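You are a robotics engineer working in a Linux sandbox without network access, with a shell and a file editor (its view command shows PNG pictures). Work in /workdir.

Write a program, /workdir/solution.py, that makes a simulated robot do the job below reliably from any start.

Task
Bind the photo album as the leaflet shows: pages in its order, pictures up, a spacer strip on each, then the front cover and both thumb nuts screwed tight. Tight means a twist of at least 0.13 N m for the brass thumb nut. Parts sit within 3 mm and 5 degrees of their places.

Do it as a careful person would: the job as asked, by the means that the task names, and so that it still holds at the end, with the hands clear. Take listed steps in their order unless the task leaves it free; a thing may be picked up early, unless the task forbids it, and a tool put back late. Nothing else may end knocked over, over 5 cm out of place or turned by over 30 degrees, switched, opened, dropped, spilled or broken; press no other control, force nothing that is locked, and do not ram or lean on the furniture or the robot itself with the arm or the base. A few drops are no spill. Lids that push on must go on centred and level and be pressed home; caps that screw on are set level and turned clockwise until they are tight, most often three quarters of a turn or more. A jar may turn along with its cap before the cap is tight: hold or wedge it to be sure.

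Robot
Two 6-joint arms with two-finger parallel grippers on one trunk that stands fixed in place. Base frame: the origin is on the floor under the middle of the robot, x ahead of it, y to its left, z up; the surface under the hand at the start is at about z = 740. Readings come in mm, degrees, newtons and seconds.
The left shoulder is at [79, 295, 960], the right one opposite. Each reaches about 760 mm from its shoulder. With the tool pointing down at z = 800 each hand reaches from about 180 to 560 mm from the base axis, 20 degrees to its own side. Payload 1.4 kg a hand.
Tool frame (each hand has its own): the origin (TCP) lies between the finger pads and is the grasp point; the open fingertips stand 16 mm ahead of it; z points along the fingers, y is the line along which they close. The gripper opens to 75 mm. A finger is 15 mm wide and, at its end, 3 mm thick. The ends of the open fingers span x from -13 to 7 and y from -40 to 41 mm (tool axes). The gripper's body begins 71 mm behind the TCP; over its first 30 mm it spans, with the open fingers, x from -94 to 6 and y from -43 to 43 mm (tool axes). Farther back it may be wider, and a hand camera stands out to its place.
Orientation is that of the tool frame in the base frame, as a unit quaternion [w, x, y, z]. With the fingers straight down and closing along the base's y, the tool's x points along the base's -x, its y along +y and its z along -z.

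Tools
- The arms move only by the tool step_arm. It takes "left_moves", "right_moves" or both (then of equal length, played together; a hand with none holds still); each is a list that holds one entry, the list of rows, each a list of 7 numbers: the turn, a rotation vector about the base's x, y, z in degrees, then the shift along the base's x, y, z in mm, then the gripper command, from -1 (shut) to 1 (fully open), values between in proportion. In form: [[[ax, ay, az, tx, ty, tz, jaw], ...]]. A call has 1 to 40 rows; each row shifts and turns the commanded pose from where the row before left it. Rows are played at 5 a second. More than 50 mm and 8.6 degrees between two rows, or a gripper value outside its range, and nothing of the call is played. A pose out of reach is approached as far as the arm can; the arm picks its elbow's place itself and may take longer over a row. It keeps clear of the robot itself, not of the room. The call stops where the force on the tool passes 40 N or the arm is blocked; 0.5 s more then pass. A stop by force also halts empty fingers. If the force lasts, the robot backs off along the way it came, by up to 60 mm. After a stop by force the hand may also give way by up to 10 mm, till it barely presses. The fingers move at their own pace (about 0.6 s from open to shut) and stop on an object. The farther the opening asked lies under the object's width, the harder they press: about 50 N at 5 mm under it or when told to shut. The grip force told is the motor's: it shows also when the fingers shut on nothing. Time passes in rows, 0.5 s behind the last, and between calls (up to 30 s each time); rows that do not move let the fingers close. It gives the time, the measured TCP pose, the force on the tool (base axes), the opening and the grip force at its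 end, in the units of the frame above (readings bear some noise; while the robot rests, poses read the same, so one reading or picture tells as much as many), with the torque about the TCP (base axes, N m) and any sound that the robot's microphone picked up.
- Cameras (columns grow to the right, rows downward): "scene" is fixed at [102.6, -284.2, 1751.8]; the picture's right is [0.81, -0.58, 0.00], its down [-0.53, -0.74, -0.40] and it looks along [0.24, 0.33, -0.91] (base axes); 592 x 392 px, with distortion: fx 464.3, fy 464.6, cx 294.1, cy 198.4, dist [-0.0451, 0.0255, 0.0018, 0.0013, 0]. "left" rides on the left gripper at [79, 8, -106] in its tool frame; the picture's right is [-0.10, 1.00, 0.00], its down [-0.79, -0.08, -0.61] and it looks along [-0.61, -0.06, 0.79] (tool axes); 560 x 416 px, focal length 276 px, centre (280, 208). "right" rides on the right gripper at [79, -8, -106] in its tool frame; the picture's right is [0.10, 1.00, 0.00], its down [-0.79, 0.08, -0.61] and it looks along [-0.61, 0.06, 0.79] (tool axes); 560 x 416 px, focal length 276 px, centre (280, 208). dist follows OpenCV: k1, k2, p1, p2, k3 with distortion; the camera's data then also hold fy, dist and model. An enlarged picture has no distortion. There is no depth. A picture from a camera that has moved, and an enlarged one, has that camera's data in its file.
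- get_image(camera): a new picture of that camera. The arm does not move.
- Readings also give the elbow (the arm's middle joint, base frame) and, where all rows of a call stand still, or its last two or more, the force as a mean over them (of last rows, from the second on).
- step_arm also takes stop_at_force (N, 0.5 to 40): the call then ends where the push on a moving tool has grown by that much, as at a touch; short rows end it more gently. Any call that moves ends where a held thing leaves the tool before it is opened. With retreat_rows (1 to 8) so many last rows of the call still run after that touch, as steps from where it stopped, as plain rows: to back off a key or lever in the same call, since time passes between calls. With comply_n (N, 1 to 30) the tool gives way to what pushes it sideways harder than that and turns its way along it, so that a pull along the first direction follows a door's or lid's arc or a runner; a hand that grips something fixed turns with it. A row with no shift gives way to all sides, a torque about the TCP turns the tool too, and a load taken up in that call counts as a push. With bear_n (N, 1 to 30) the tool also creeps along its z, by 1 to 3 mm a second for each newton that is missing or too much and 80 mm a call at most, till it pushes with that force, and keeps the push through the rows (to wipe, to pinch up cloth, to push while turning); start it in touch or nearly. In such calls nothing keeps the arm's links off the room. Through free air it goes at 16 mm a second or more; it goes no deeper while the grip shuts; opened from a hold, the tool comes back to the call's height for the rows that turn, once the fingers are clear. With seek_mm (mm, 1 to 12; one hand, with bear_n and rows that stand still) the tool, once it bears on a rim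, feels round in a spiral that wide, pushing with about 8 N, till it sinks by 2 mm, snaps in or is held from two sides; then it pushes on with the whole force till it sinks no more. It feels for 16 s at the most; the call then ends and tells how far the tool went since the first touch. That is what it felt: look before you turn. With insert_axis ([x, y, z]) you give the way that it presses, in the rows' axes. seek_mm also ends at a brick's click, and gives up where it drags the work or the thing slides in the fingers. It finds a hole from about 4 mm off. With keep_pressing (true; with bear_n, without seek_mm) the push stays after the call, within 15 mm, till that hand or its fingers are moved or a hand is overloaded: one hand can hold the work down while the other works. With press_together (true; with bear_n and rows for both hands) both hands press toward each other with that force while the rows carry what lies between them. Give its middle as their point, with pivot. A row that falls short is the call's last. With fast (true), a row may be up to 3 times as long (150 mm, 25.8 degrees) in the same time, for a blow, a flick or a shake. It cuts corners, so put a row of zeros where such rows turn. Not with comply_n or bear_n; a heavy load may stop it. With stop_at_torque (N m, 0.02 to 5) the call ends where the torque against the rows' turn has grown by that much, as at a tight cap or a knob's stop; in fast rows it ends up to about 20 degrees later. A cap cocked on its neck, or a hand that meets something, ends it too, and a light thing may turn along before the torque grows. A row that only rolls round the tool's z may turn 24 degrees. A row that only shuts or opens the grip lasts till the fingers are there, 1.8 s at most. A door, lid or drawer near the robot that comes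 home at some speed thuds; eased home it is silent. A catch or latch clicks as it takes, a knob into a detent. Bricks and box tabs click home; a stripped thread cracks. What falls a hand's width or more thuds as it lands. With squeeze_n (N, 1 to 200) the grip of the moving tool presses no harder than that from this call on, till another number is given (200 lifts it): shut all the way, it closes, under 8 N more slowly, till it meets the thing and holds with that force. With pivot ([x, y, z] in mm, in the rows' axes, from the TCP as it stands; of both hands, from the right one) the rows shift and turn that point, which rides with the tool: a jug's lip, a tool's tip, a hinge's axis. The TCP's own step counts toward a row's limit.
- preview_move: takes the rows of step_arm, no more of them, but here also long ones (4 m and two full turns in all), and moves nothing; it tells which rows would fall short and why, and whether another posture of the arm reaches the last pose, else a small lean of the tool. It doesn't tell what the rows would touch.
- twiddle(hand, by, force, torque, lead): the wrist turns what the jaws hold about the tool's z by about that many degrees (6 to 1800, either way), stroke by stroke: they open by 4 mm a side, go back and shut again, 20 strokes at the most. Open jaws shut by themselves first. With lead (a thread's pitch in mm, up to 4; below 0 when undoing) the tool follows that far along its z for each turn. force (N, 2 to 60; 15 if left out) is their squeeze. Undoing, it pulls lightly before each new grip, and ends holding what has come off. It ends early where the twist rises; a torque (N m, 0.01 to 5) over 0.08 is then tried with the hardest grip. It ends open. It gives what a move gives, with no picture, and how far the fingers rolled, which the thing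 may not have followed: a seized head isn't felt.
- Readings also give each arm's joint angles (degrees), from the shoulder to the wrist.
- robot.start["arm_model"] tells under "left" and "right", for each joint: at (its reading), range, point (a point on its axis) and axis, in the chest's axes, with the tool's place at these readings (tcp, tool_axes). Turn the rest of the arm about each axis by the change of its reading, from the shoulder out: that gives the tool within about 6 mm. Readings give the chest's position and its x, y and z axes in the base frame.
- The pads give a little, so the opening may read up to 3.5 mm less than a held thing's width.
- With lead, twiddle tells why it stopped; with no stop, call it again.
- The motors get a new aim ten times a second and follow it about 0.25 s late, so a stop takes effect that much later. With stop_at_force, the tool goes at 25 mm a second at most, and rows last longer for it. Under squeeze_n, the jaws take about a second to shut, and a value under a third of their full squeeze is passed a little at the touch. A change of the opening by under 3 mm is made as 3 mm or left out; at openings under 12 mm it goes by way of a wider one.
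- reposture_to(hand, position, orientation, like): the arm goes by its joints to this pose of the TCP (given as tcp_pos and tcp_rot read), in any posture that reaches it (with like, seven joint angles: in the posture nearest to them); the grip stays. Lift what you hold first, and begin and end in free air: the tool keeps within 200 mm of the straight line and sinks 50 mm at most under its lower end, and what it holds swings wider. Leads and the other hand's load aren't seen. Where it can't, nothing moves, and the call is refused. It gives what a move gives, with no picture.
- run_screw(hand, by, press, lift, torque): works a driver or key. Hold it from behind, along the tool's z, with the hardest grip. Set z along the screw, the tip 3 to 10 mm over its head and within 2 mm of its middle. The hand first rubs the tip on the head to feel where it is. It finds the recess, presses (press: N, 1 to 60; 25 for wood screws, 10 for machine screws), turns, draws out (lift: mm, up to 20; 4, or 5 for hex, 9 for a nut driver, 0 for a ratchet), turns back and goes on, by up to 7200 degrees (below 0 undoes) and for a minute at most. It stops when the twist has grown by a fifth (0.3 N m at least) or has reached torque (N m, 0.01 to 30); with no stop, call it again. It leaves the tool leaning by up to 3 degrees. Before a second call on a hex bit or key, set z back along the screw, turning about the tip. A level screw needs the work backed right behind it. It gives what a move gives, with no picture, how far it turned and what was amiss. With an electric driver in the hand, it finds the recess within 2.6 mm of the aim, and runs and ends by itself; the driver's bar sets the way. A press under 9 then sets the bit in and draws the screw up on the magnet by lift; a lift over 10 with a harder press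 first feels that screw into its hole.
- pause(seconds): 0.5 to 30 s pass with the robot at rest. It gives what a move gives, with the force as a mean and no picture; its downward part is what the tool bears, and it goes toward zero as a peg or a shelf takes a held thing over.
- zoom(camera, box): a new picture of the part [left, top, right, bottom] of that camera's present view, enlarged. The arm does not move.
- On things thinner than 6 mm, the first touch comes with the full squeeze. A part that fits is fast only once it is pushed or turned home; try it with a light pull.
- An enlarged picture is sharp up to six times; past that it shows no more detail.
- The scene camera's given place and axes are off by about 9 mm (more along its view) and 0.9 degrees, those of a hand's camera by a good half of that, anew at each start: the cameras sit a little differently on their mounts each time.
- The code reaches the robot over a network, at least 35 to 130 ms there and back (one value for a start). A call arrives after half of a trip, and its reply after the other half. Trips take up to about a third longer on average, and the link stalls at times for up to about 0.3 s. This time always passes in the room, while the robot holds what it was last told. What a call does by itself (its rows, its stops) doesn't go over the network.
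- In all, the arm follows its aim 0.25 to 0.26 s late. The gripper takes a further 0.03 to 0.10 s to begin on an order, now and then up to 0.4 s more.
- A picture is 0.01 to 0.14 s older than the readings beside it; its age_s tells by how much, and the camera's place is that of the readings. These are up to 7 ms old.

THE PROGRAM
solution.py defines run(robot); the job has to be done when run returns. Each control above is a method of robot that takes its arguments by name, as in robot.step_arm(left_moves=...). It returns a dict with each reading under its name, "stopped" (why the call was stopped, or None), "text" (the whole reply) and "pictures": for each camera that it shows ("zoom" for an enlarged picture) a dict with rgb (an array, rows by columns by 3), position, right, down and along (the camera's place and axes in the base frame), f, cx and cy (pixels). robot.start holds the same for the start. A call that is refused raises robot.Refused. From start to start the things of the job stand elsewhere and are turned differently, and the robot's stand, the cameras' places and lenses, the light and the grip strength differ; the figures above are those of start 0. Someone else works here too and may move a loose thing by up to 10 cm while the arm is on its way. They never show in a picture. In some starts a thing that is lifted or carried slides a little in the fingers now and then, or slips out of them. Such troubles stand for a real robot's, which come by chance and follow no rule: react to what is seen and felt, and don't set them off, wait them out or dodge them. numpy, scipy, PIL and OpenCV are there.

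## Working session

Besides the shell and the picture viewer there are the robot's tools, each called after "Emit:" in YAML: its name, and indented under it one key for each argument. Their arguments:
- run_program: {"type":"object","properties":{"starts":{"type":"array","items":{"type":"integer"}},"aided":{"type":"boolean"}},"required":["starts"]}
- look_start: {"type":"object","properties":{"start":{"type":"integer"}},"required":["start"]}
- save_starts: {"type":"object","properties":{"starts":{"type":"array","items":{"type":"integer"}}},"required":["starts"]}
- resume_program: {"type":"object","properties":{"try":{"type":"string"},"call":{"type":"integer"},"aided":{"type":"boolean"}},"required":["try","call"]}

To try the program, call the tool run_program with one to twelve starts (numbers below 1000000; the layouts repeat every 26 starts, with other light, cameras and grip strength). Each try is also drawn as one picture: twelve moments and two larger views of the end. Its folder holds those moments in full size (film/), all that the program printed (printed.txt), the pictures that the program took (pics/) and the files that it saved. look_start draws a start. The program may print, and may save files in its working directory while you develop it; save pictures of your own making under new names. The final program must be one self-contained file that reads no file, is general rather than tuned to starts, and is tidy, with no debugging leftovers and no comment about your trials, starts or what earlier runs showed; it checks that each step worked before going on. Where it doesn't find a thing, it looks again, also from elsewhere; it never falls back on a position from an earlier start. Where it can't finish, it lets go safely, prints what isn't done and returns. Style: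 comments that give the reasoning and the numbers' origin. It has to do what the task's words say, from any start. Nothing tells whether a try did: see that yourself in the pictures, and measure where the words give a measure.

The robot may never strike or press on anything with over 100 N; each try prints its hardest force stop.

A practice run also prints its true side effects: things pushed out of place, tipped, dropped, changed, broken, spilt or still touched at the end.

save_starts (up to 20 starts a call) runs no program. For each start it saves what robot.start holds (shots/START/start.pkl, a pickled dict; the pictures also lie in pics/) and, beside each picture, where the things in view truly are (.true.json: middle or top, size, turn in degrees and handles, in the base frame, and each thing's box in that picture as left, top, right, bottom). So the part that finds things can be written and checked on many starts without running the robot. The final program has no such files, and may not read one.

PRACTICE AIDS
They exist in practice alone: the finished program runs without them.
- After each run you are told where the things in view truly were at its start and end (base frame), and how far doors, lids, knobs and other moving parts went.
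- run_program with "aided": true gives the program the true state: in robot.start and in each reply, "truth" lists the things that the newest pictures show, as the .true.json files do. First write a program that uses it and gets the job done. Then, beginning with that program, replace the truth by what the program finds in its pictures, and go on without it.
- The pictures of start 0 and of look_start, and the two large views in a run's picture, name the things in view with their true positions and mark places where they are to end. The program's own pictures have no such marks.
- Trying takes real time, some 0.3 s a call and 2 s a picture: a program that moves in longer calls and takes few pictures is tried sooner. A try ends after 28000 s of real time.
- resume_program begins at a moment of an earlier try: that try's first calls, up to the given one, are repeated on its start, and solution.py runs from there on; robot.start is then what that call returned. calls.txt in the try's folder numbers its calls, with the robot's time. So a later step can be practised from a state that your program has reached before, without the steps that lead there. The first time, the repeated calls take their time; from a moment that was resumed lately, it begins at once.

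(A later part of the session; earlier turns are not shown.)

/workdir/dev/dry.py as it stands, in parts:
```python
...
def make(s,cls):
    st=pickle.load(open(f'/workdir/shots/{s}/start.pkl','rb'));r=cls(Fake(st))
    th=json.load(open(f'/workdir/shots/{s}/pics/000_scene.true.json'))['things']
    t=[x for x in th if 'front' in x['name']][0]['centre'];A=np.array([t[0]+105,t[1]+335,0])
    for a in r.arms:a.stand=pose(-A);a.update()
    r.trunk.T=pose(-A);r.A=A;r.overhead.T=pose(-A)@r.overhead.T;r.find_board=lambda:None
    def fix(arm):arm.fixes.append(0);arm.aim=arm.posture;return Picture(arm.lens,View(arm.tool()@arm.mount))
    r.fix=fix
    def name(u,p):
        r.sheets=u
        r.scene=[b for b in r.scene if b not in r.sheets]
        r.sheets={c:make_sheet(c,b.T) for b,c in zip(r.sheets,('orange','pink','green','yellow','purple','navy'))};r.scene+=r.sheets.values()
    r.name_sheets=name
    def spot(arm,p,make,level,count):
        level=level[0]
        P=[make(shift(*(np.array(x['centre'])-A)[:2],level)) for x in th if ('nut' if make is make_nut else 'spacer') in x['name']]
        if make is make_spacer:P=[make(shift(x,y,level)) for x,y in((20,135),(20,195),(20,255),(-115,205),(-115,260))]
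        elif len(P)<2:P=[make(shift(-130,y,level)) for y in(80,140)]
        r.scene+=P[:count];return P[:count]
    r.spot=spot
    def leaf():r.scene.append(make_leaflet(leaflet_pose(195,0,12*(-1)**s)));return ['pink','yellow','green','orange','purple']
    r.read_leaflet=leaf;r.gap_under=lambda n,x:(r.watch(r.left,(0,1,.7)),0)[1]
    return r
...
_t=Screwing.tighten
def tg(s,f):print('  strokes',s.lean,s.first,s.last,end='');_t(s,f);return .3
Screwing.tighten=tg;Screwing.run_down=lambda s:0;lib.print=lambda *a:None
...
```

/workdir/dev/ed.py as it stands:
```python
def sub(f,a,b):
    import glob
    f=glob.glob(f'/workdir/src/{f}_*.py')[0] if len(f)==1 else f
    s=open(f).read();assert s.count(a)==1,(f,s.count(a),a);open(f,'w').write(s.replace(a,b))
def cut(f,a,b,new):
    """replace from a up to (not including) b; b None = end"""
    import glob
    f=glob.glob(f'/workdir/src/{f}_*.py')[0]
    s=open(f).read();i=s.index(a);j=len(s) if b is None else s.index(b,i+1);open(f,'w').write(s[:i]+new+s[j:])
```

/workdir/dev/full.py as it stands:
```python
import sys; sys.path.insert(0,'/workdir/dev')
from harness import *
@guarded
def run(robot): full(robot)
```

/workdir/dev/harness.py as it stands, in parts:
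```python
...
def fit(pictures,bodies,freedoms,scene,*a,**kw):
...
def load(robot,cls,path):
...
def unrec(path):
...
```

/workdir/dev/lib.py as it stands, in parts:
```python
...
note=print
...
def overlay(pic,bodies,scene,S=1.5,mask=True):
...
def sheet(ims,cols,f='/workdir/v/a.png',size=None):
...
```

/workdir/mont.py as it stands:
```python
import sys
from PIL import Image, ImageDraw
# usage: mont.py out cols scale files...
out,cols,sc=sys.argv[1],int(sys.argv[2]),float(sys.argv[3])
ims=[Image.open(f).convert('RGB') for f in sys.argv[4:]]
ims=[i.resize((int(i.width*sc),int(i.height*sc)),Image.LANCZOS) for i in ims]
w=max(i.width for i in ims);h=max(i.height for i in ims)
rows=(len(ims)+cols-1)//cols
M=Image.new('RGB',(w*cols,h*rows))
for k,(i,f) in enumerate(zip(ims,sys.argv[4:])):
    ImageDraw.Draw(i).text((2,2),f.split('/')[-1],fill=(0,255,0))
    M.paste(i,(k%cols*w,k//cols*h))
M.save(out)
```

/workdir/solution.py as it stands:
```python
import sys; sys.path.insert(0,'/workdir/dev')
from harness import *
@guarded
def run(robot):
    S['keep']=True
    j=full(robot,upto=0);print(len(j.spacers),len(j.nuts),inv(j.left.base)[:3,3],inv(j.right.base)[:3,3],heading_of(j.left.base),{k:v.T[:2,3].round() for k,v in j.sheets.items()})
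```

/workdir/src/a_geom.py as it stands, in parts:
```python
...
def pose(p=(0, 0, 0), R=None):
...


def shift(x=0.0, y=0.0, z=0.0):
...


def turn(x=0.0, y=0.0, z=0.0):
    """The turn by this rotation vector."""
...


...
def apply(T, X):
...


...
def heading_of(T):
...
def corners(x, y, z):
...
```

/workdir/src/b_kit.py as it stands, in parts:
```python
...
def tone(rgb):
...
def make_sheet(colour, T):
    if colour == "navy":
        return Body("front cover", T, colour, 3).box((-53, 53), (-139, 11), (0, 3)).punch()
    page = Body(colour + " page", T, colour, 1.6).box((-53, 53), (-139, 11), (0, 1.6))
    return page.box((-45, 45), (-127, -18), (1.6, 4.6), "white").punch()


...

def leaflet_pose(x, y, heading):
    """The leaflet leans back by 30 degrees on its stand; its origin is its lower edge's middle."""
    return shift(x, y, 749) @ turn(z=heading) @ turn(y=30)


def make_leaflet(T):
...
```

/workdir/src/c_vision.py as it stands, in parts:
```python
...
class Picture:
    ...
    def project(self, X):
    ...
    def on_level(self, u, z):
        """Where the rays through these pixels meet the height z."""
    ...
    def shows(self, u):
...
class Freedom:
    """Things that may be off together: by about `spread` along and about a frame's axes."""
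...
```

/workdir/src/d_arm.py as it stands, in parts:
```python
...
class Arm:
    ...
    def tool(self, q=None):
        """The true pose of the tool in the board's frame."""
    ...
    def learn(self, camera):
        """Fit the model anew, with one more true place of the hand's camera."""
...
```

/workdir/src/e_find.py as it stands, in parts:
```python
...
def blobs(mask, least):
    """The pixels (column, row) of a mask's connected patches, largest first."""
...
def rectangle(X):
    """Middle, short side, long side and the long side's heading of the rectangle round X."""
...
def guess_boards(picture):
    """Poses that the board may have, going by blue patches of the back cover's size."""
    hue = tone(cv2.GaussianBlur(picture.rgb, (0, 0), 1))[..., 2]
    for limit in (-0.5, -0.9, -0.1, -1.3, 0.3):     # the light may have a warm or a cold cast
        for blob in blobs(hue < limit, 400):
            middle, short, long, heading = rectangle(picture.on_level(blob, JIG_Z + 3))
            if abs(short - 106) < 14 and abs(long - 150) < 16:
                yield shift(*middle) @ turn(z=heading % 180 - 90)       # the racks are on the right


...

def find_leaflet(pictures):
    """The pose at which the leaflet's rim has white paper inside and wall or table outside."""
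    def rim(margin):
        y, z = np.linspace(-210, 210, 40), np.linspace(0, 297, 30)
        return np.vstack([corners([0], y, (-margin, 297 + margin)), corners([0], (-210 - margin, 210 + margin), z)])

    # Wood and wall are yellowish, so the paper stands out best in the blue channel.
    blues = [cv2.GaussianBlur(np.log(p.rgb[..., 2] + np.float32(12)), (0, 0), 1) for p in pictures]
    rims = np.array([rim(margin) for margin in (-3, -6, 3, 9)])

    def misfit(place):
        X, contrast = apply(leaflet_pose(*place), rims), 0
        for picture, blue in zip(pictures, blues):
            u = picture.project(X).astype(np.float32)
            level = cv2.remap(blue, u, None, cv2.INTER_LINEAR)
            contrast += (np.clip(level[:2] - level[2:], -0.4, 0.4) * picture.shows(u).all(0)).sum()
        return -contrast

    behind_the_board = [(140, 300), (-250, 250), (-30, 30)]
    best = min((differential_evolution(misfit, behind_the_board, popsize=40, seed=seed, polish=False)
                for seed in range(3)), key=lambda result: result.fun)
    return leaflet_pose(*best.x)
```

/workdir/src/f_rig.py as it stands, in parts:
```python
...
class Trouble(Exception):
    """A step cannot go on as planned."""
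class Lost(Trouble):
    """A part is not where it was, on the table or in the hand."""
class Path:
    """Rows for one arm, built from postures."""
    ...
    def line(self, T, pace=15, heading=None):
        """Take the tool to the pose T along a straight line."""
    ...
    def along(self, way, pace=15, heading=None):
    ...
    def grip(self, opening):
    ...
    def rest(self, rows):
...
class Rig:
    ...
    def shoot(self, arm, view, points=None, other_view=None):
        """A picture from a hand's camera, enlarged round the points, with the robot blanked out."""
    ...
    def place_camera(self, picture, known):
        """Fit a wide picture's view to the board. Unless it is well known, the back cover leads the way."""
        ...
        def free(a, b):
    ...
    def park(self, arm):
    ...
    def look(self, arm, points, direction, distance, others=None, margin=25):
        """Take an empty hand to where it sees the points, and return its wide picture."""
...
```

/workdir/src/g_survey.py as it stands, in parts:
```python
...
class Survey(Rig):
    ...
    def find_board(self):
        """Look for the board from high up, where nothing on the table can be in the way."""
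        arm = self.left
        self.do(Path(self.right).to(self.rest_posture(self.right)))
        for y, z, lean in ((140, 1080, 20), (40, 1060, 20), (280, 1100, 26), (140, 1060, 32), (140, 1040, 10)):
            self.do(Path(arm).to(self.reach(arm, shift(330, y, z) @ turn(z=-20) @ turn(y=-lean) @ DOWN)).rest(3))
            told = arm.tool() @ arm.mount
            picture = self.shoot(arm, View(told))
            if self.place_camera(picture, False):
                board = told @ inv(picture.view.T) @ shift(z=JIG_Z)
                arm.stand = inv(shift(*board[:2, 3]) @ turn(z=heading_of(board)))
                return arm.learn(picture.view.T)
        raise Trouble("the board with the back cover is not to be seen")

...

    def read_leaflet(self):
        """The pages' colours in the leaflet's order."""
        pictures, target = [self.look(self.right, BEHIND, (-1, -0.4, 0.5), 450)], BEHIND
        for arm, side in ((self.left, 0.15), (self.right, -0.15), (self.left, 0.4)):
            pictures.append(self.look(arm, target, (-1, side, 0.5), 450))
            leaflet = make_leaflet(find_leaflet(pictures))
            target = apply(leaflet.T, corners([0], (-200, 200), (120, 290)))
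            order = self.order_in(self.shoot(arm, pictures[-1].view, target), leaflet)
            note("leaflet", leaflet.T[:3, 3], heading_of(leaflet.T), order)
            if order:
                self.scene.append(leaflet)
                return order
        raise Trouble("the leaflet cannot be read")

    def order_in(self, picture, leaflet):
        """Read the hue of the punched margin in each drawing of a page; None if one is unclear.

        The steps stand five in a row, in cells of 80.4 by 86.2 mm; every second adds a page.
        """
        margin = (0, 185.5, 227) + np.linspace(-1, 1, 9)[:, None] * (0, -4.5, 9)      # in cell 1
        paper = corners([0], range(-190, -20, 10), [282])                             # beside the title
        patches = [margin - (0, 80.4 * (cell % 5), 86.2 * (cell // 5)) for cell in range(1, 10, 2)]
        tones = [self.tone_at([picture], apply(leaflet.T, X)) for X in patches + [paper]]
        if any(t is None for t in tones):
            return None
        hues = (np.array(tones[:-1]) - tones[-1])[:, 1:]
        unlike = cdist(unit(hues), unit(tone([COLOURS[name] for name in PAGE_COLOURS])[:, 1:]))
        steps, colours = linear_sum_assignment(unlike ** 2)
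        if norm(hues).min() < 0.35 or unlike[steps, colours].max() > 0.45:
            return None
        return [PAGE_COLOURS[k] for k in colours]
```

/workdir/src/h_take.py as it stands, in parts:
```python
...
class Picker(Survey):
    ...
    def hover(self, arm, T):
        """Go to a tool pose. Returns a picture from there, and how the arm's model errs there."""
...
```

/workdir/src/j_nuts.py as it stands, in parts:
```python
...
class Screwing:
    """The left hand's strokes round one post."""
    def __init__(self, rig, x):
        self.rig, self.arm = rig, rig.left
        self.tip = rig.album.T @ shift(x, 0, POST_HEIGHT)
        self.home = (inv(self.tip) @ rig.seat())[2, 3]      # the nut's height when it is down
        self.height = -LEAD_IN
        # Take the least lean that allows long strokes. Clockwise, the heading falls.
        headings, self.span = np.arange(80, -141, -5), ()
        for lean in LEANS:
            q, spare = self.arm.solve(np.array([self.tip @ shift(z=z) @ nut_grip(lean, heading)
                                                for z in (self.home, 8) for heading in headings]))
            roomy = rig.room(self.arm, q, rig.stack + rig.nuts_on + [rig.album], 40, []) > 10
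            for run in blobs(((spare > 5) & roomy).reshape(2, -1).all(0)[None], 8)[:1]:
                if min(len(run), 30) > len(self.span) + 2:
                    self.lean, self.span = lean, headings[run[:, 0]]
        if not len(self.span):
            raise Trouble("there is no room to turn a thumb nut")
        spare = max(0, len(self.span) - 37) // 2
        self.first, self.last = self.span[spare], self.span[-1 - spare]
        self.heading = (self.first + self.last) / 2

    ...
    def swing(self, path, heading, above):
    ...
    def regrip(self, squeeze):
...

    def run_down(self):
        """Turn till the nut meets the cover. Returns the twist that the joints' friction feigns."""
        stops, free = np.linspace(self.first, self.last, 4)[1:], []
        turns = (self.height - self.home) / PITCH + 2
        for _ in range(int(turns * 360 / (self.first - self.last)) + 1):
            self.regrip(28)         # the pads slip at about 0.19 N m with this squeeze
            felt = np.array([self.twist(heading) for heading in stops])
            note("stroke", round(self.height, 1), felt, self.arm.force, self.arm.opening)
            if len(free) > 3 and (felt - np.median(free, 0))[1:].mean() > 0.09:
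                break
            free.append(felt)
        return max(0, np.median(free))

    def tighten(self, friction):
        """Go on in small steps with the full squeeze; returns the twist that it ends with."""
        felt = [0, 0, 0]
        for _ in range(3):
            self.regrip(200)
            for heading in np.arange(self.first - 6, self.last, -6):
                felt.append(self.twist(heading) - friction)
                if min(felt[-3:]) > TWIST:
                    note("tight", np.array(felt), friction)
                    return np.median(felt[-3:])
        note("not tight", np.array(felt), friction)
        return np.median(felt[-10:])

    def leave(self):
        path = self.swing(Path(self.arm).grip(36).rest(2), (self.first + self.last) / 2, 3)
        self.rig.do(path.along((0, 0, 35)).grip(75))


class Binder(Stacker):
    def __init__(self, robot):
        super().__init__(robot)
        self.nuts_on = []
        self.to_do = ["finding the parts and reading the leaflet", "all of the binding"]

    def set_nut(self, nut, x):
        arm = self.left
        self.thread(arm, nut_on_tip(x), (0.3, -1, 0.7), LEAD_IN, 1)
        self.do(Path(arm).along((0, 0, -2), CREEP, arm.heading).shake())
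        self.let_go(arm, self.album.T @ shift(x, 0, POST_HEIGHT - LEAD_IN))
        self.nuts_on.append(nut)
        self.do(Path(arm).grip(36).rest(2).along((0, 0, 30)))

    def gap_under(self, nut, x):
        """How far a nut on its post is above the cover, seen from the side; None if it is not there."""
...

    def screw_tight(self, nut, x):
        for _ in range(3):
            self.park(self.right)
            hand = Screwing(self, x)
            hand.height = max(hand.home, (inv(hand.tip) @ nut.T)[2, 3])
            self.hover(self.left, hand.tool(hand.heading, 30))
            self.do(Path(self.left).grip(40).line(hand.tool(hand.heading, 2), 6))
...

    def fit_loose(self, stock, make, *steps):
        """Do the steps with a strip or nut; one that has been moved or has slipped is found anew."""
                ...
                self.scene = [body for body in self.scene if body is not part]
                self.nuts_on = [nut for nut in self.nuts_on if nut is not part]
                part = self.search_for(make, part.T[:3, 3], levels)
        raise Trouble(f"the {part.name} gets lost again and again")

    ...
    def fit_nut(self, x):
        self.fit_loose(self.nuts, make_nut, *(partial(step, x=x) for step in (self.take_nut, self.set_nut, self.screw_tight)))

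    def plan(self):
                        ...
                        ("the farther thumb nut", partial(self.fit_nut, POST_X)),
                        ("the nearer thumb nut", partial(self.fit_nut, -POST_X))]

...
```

```bash
cd /workdir; sed -i 's/\[\[30, 30, 15, 0.3, 0.3, 3\],/[[20, 20, 10, 0.3, 0.3, 2],/' src/d_arm.py; o=runs/033_start27/o; head -4 runs/033_start27/fits.txt; tail -4 runs/033_start27/fits.txt; python mont.py v/a.png 3 0.6 $(ls $o/* | head -3) $(ls $o/* | tail -3 | sed -n '1p;3p') $(ls runs/033_start27/pics/*zoom.png | tail -1)
```

```text
3 1 ['board', 'back cover'] [0. 0.] [0. 0. 0. 0. 0. 0.]
5 2 ['board', 'back cover'] [0. 0.] [0. 0. 0. 0. 0. 0.]
7 3 ['board', 'back cover'] [0.9  0.94] [-51.87   6.68  13.07   1.38  -4.43   0.96]
10 4 ['board', 'back cover'] [0.89 0.96] [-5.29 -3.61  1.21  0.66 -0.54  0.49]
53 39 ['board', 'back cover'] [0. 0.] [0. 0. 0. 0. 0. 0.]
53 40 ['board', 'back cover'] [0. 0.] [0. 0. 0. 0. 0. 0.]
56 41 ['board', 'back cover'] [0. 0.] [0. 0. 0. 0. 0. 0.]
56 42 ['board', 'back cover'] [0. 0.] [0. 0. 0. 0. 0. 0.]
```

View /workdir/v/a.png

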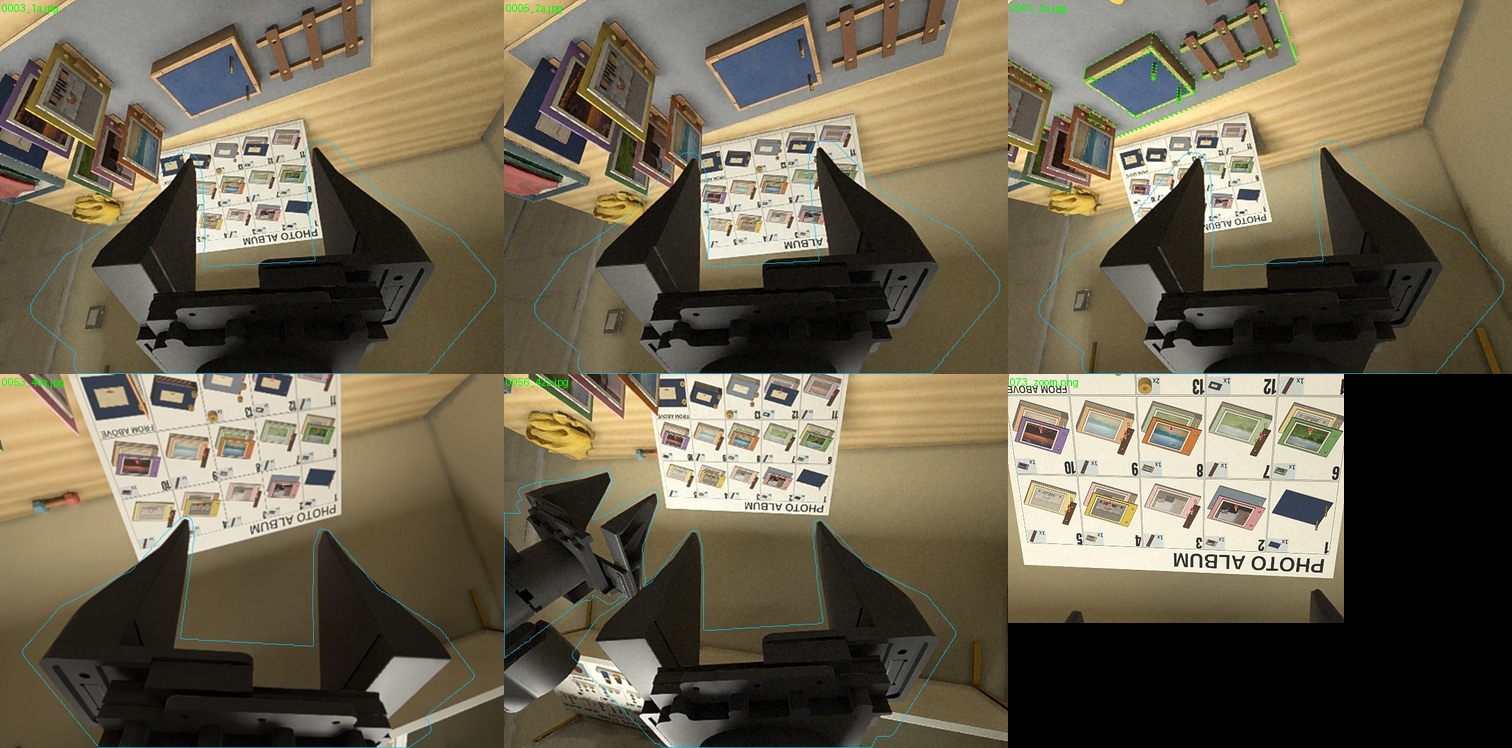

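```bash
cd /workdir; python - <<'E'
import sys;sys.path.insert(0,'dev')
from ed import *
sub('e','''            if abs(short - 106) < 14 and abs(long - 150) < 16:
''','''            if abs(np.log([short / 106, long / 150])).max() < 0.25:
''')
cut('e','def find_leaflet(',None,'''def find_leaflet(picture):
    """The pose at which the leaflet's rim has white paper inside and wall or table outside."""
    def rim(margin):
        y, z = np.linspace(-210, 210, 40), np.linspace(0, 297, 30)
        return np.vstack([corners([0], y, (-margin, 297 + margin)), corners([0], (-210 - margin, 210 + margin), z)])

    # Wood and wall are yellowish, so the paper stands out best in the blue channel.
    blue = cv2.GaussianBlur(np.log(picture.rgb[..., 2] + np.float32(12)), (0, 0), 1)
    rims = np.array([rim(margin) for margin in (-3, -6, 3, 9)])

    def misfit(place):
        u = picture.project(apply(leaflet_pose(*place), rims)).astype(np.float32)
        level = cv2.remap(blue, u, None, cv2.INTER_LINEAR)
        return -(np.clip(level[:2] - level[2:], -0.4, 0.4) * picture.shows(u).all(0)).sum()

    behind_the_board = [(140, 300), (-250, 250), (734, 764), (-30, 30)]
    best = min((differential_evolution(misfit, behind_the_board, popsize=40, seed=seed, polish=False)
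                for seed in range(4)), key=lambda result: result.fun)
    return leaflet_pose(*best.x)
''')
sub('b','def leaflet_pose(x, y, heading):','def leaflet_pose(x, y, z, heading):')
sub('b','shift(x, y, 749)','shift(x, y, z)')
cut('g','    def read_leaflet(','    def order_in(','''    def read_leaflet(self):
        """The pages' colours in the leaflet's order."""
        target = BEHIND
        for arm, side in ((self.left, 0.15), (self.left, 0.35), (self.right, -0.15), (self.right, -0.35)):
            wide = self.look(arm, target, (-1, side, 0.5), 450)
            leaflet = make_leaflet(find_leaflet(wide))
            fit([wide], [leaflet], [Freedom(leaflet, (4, 4, 4, 1, 1, 1))], self.scene, coarse=False)
            target = apply(leaflet.T, corners([0], (-210, 210), (100, 297)))
            order = self.order_in(self.shoot(arm, wide.view, target), leaflet)
            note("leaflet", leaflet.T[:3, 3], round(heading_of(leaflet.T), 1), order)
            if order:
                self.scene.append(leaflet)
                return order
        raise Trouble("the leaflet cannot be read")

''')
from harness import *
import lib,json,glob
lib.fit=F=sys.modules['harness']._fit
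ims=[]
for run,s in(('033_start27',27),('033_start45',45)):
    R=unrec(run);st=pickle.load(open(f'shots/{s}/start.pkl','rb'))
    class Rb:start=st
    j=Binder(Rb)
    if s==27:
      for n,P,b,sc in R[:2]:
        p=P[0];hue=tone(cv2.GaussianBlur(p.rgb,(0,0),1))[...,2];print([rectangle(p.on_level(x,785))[1:3] for x in blobs(hue<-.5,400)]);j.scene=[j.board,j.album]+sc[2:];print(j.place_camera(p,False))
    for n,P,b,sc in R[-3::2]:
        p=P[0];t=time.time();L=make_leaflet(find_leaflet(p));T=L.T;r=F([p],[L],[Freedom(L,(4,4,4,1,1,1))],sc,coarse=False);print(T[:3,3],heading_of(T),gap(L.T,T),r,j.order_in(p,L),time.time()-t)
        im=overlay(p,[L],sc,2);m=(0,185.5,227)+np.linspace(-1,1,3)[:,None]*(0,-4.5,9)
        for c in range(1,10,2):
            for u in p.project(apply(L.T,m-(0,80.4*(c%5),86.2*(c//5)))):cv2.circle(im,tuple((2*u+.5).round().astype(int)),1,(0,0,255),-1)
        ims.append(im[:420,150:900])
sheet(ims,2)
E
```

```text
[(84.98907470703125, 130.78700256347656), (74.35076904296875, 92.27802276611328)]
True
[(85.22563171386719, 131.38694763183594), (119.8792724609375, 214.2259521484375)]
True
[185.79 -73.72 746.7 ] -7.3679816105967095 [ 1.71 -0.25  2.   -0.16 -0.    0.14] [0.95] ['pink', 'yellow', 'green', 'orange', 'purple'] 2.6768975257873535
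[189.38 -73.81 746.66] -6.9289103681759645 [-0.57  0.58  1.09 -0.05 -0.12 -0.04] [0.93] ['pink', 'yellow', 'green', 'orange', 'purple'] 2.401846408843994
[200.55  52.16 745.68] 0.4272808268683859 [-0.77  0.58  0.93  0.08  0.06 -0.09] [0.95] ['pink', 'yellow', 'green', 'orange', 'purple'] 2.314439535140991
[199.03  53.22 748.8 ] 0.16858842224238613 [-1.84  1.45  0.6   0.16 -0.25 -0.16] [0.94] ['pink', 'yellow', 'green', 'orange', 'purple'] 2.3317558765411377
```

View /workdir/v/a.png

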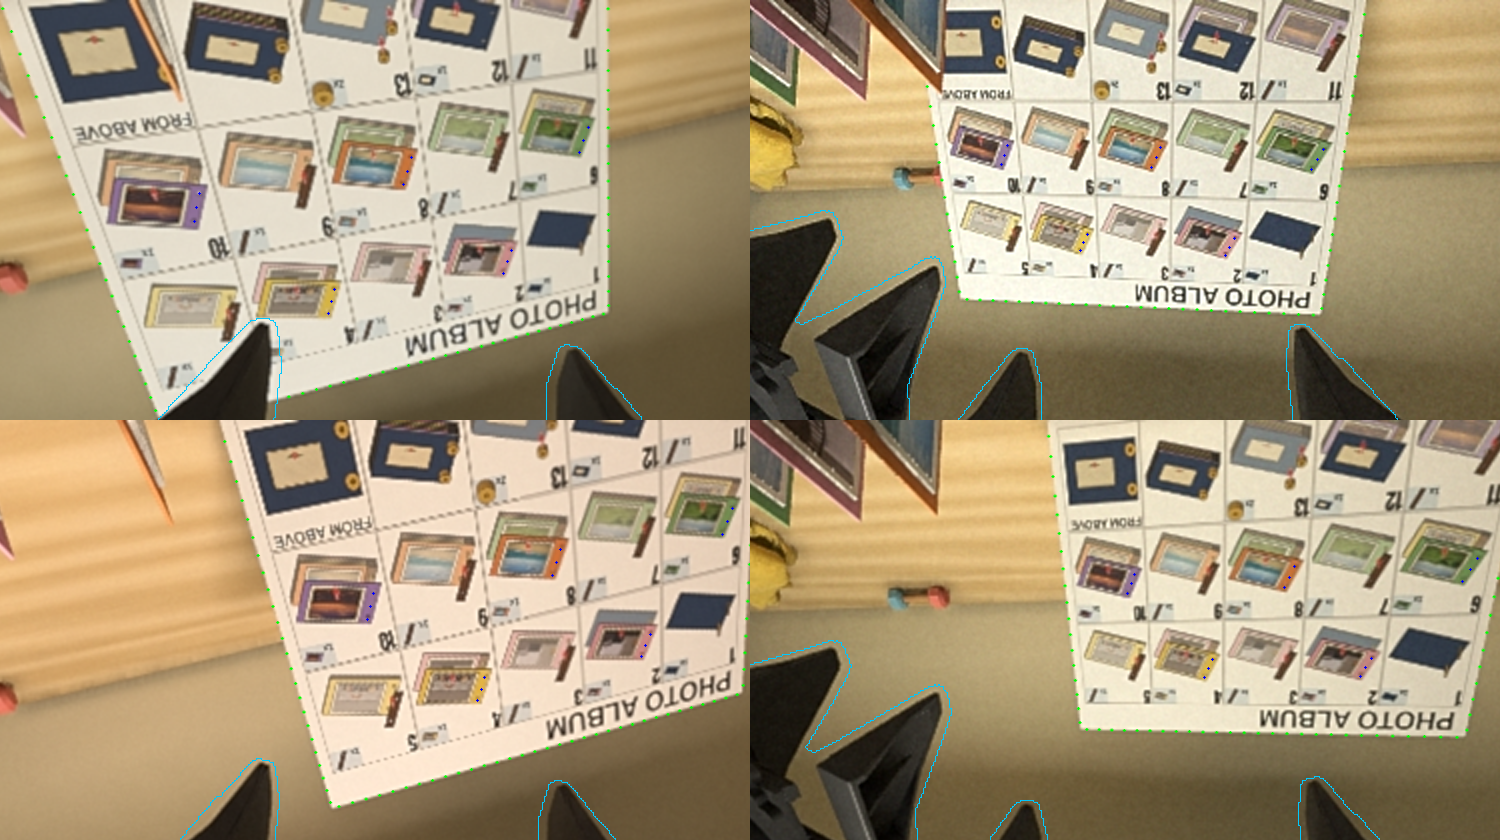

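```bash
cd /workdir; python - <<'E'
import sys;sys.path.insert(0,'dev')
from ed import *
sub('e','.max() < 0.25:','.max() < 0.35:')
sub('g','''                board = told @ inv(picture.view.T) @ shift(z=JIG_Z)
                arm.stand = inv(shift(*board[:2, 3]) @ turn(z=heading_of(board)))
                return arm.learn(picture.view.T)
''','''                seen = picture.view.T
                arm.stand = shift(*seen[:2, 3]) @ turn(z=heading_of(seen @ inv(told))) @ shift(*-told[:2, 3])
                return arm.learn(seen)
''')
sub('b','''T, colour, 1.6).box((-53, 53), (-139, 11), (0, 1.6))''','''T, colour, 1.7).box((-53, 53), (-139, 11), (0, 1.7))''')
sub('b','(1.6, 4.6)','(1.7, 4.6)')
sub('j','''        self.height = -LEAD_IN
''','''        self.height = -LEAD_IN
        self.free = []          # twists read while the nut ran free: the joints' friction feigns them
''')
cut('j','    def run_down(','class Binder','''    def run_down(self):
        """Turn till the nut meets the cover."""
        stops = np.linspace(self.first, self.last, 4)[1:]
        turns = (self.height - self.home) / PITCH + 1
        for _ in range(int(turns * 360 / (self.first - self.last)) + 1):
            self.regrip(28)         # the pads slip at about 0.19 N m with this squeeze
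            felt = np.array([self.twist(heading) for heading in stops])
            note("stroke", round(self.height, 1), felt, self.arm.force, self.arm.opening)
            if self.height > self.home + 1 or not self.free:
                self.free.append(felt)
            if len(self.free) > 3 and (felt - np.median(self.free, 0))[1:].mean() > 0.09:
                return

    def tighten(self):
        """Go on in small steps with the full squeeze; returns the twist that it ends with."""
        felt, friction = [0, 0, 0], max(0, np.median(self.free))
        for _ in range(3):
            self.regrip(200)
            for heading in np.arange(self.first - 6, self.last, -6):
                felt.append(self.twist(heading) - friction)
                if min(felt[-3:]) > TWIST:
                    note("tight", np.array(felt[3:]), round(friction, 2))
                    return np.median(felt[-3:])
        note("not tight", np.array(felt[3:]), round(friction, 2))
        return np.median(felt[-10:])

    def arrive(self):
        self.rig.park(self.rig.right)
        self.rig.hover(self.arm, self.tool(self.heading, 30))
        self.rig.do(Path(self.arm).grip(40).line(self.tool(self.heading, 2), 6))

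    def leave(self):
        path = self.swing(Path(self.arm).grip(36).rest(2), (self.first + self.last) / 2, 3)
        self.rig.do(path.along((0, 0, 35)).grip(75))


''')
sub('j','''        self.nuts_on = []
''','''        self.nuts_on, self.screwings = {}, {}       # by the x of their posts
''')
sub('j','rig.stack + rig.nuts_on + [rig.album]','[*rig.stack, *rig.nuts_on.values(), rig.album]')
sub('j','''        self.nuts_on.append(nut)
        self.do(Path(arm).grip(36).rest(2).along((0, 0, 30)))
''','''        self.nuts_on[x] = nut
        self.do(Path(arm).grip(36).rest(2).along((0, 0, 30)))
        self.screwings[x] = Screwing(self, x)
        self.screw_tight(x)
''')
cut('j','    def screw_tight(','    def fit_loose(','''    def screw_tight(self, x):
        hand = self.screwings[x]
        for _ in range(4):
            hand.tip = self.album.T @ shift(x, 0, POST_HEIGHT)
            hand.arrive()
            try:
                if hand.height > hand.home + 1:
                    hand.run_down()
                twist = hand.tighten()
            finally:
                hand.leave()
            space = self.gap_under(self.nuts_on[x], x)
            if space is None:
                raise Lost("the thumb nut is not on its post")
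            hand.height = hand.home + max(space, 0)
            if space < 1.5 and twist > 0.15:
                print(f"A thumb nut is down on the cover and takes a twist of {twist:.2f} N m.")
                return
        raise Trouble("a thumb nut does not come tight")

''')
sub('j','''                self.nuts_on = [nut for nut in self.nuts_on if nut is not part]
''','')
sub('j','''*(partial(step, x=x) for step in (self.take_nut, self.set_nut, self.screw_tight)))''','''partial(self.take_nut, x=x), partial(self.set_nut, x=x))''')
sub('j','''("the nearer thumb nut", partial(self.fit_nut, -POST_X))]''','''("the nearer thumb nut", partial(self.fit_nut, -POST_X)),
                        ("trying the first nut again", partial(self.screw_tight, POST_X))]''')
sub('dev/dry.py','r.overhead.T=pose(-A)@r.overhead.T;','')
sub('dev/dry.py','leaflet_pose(195,0,','leaflet_pose(195,0,749,')
sub('dev/dry.py',"def tg(s,f):print('  strokes',s.lean,s.first,s.last,end='');_t(s,f);return .3","def tg(s):print('  strokes',s.lean,s.first,s.last,end='');s.free=[0];_t(s);return .3")
sub('dev/harness.py','upto>13','upto>14')
E
python dev/dry.py 0 8 2>&1 | tail; cp dev/full.py solution.py
cat > dev/R <<'E'
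#!/bin/bash
# anomalies of a batch
cd /workdir
for r in $(ls runs | grep ^$1); do echo "#### $r $(grep -c '^==' runs/$r/log.txt) steps, calls: $(grep SNAP runs/$r/log.txt | awk '{printf "%d ",$3-p;p=$3}')"; dev/L $r | grep -e '^Looking' -e 'tight \[' -e 'seated [1-9].*\.[6-9].\?$' -e '^lib\.' -e 'Error' -e DONE -e '^!' | cut -c1-150 | tail -${2:-14}; done
E
chmod +x dev/R
```

```text
  park r 3  strokes 14 65 -120  park r 2  strokes 14 60 -120  park r 1  strokes 14 65 -120  park l 0  park r 0
 0 [435.  45.   0.] 554 14.6
  park r 3  strokes 38 25 -85  park r 2  strokes 20 35 -100  park r 1  strokes 38 25 -85  park l 0  park r 0
 8 [535. -55.   0.] 587 17.4
```

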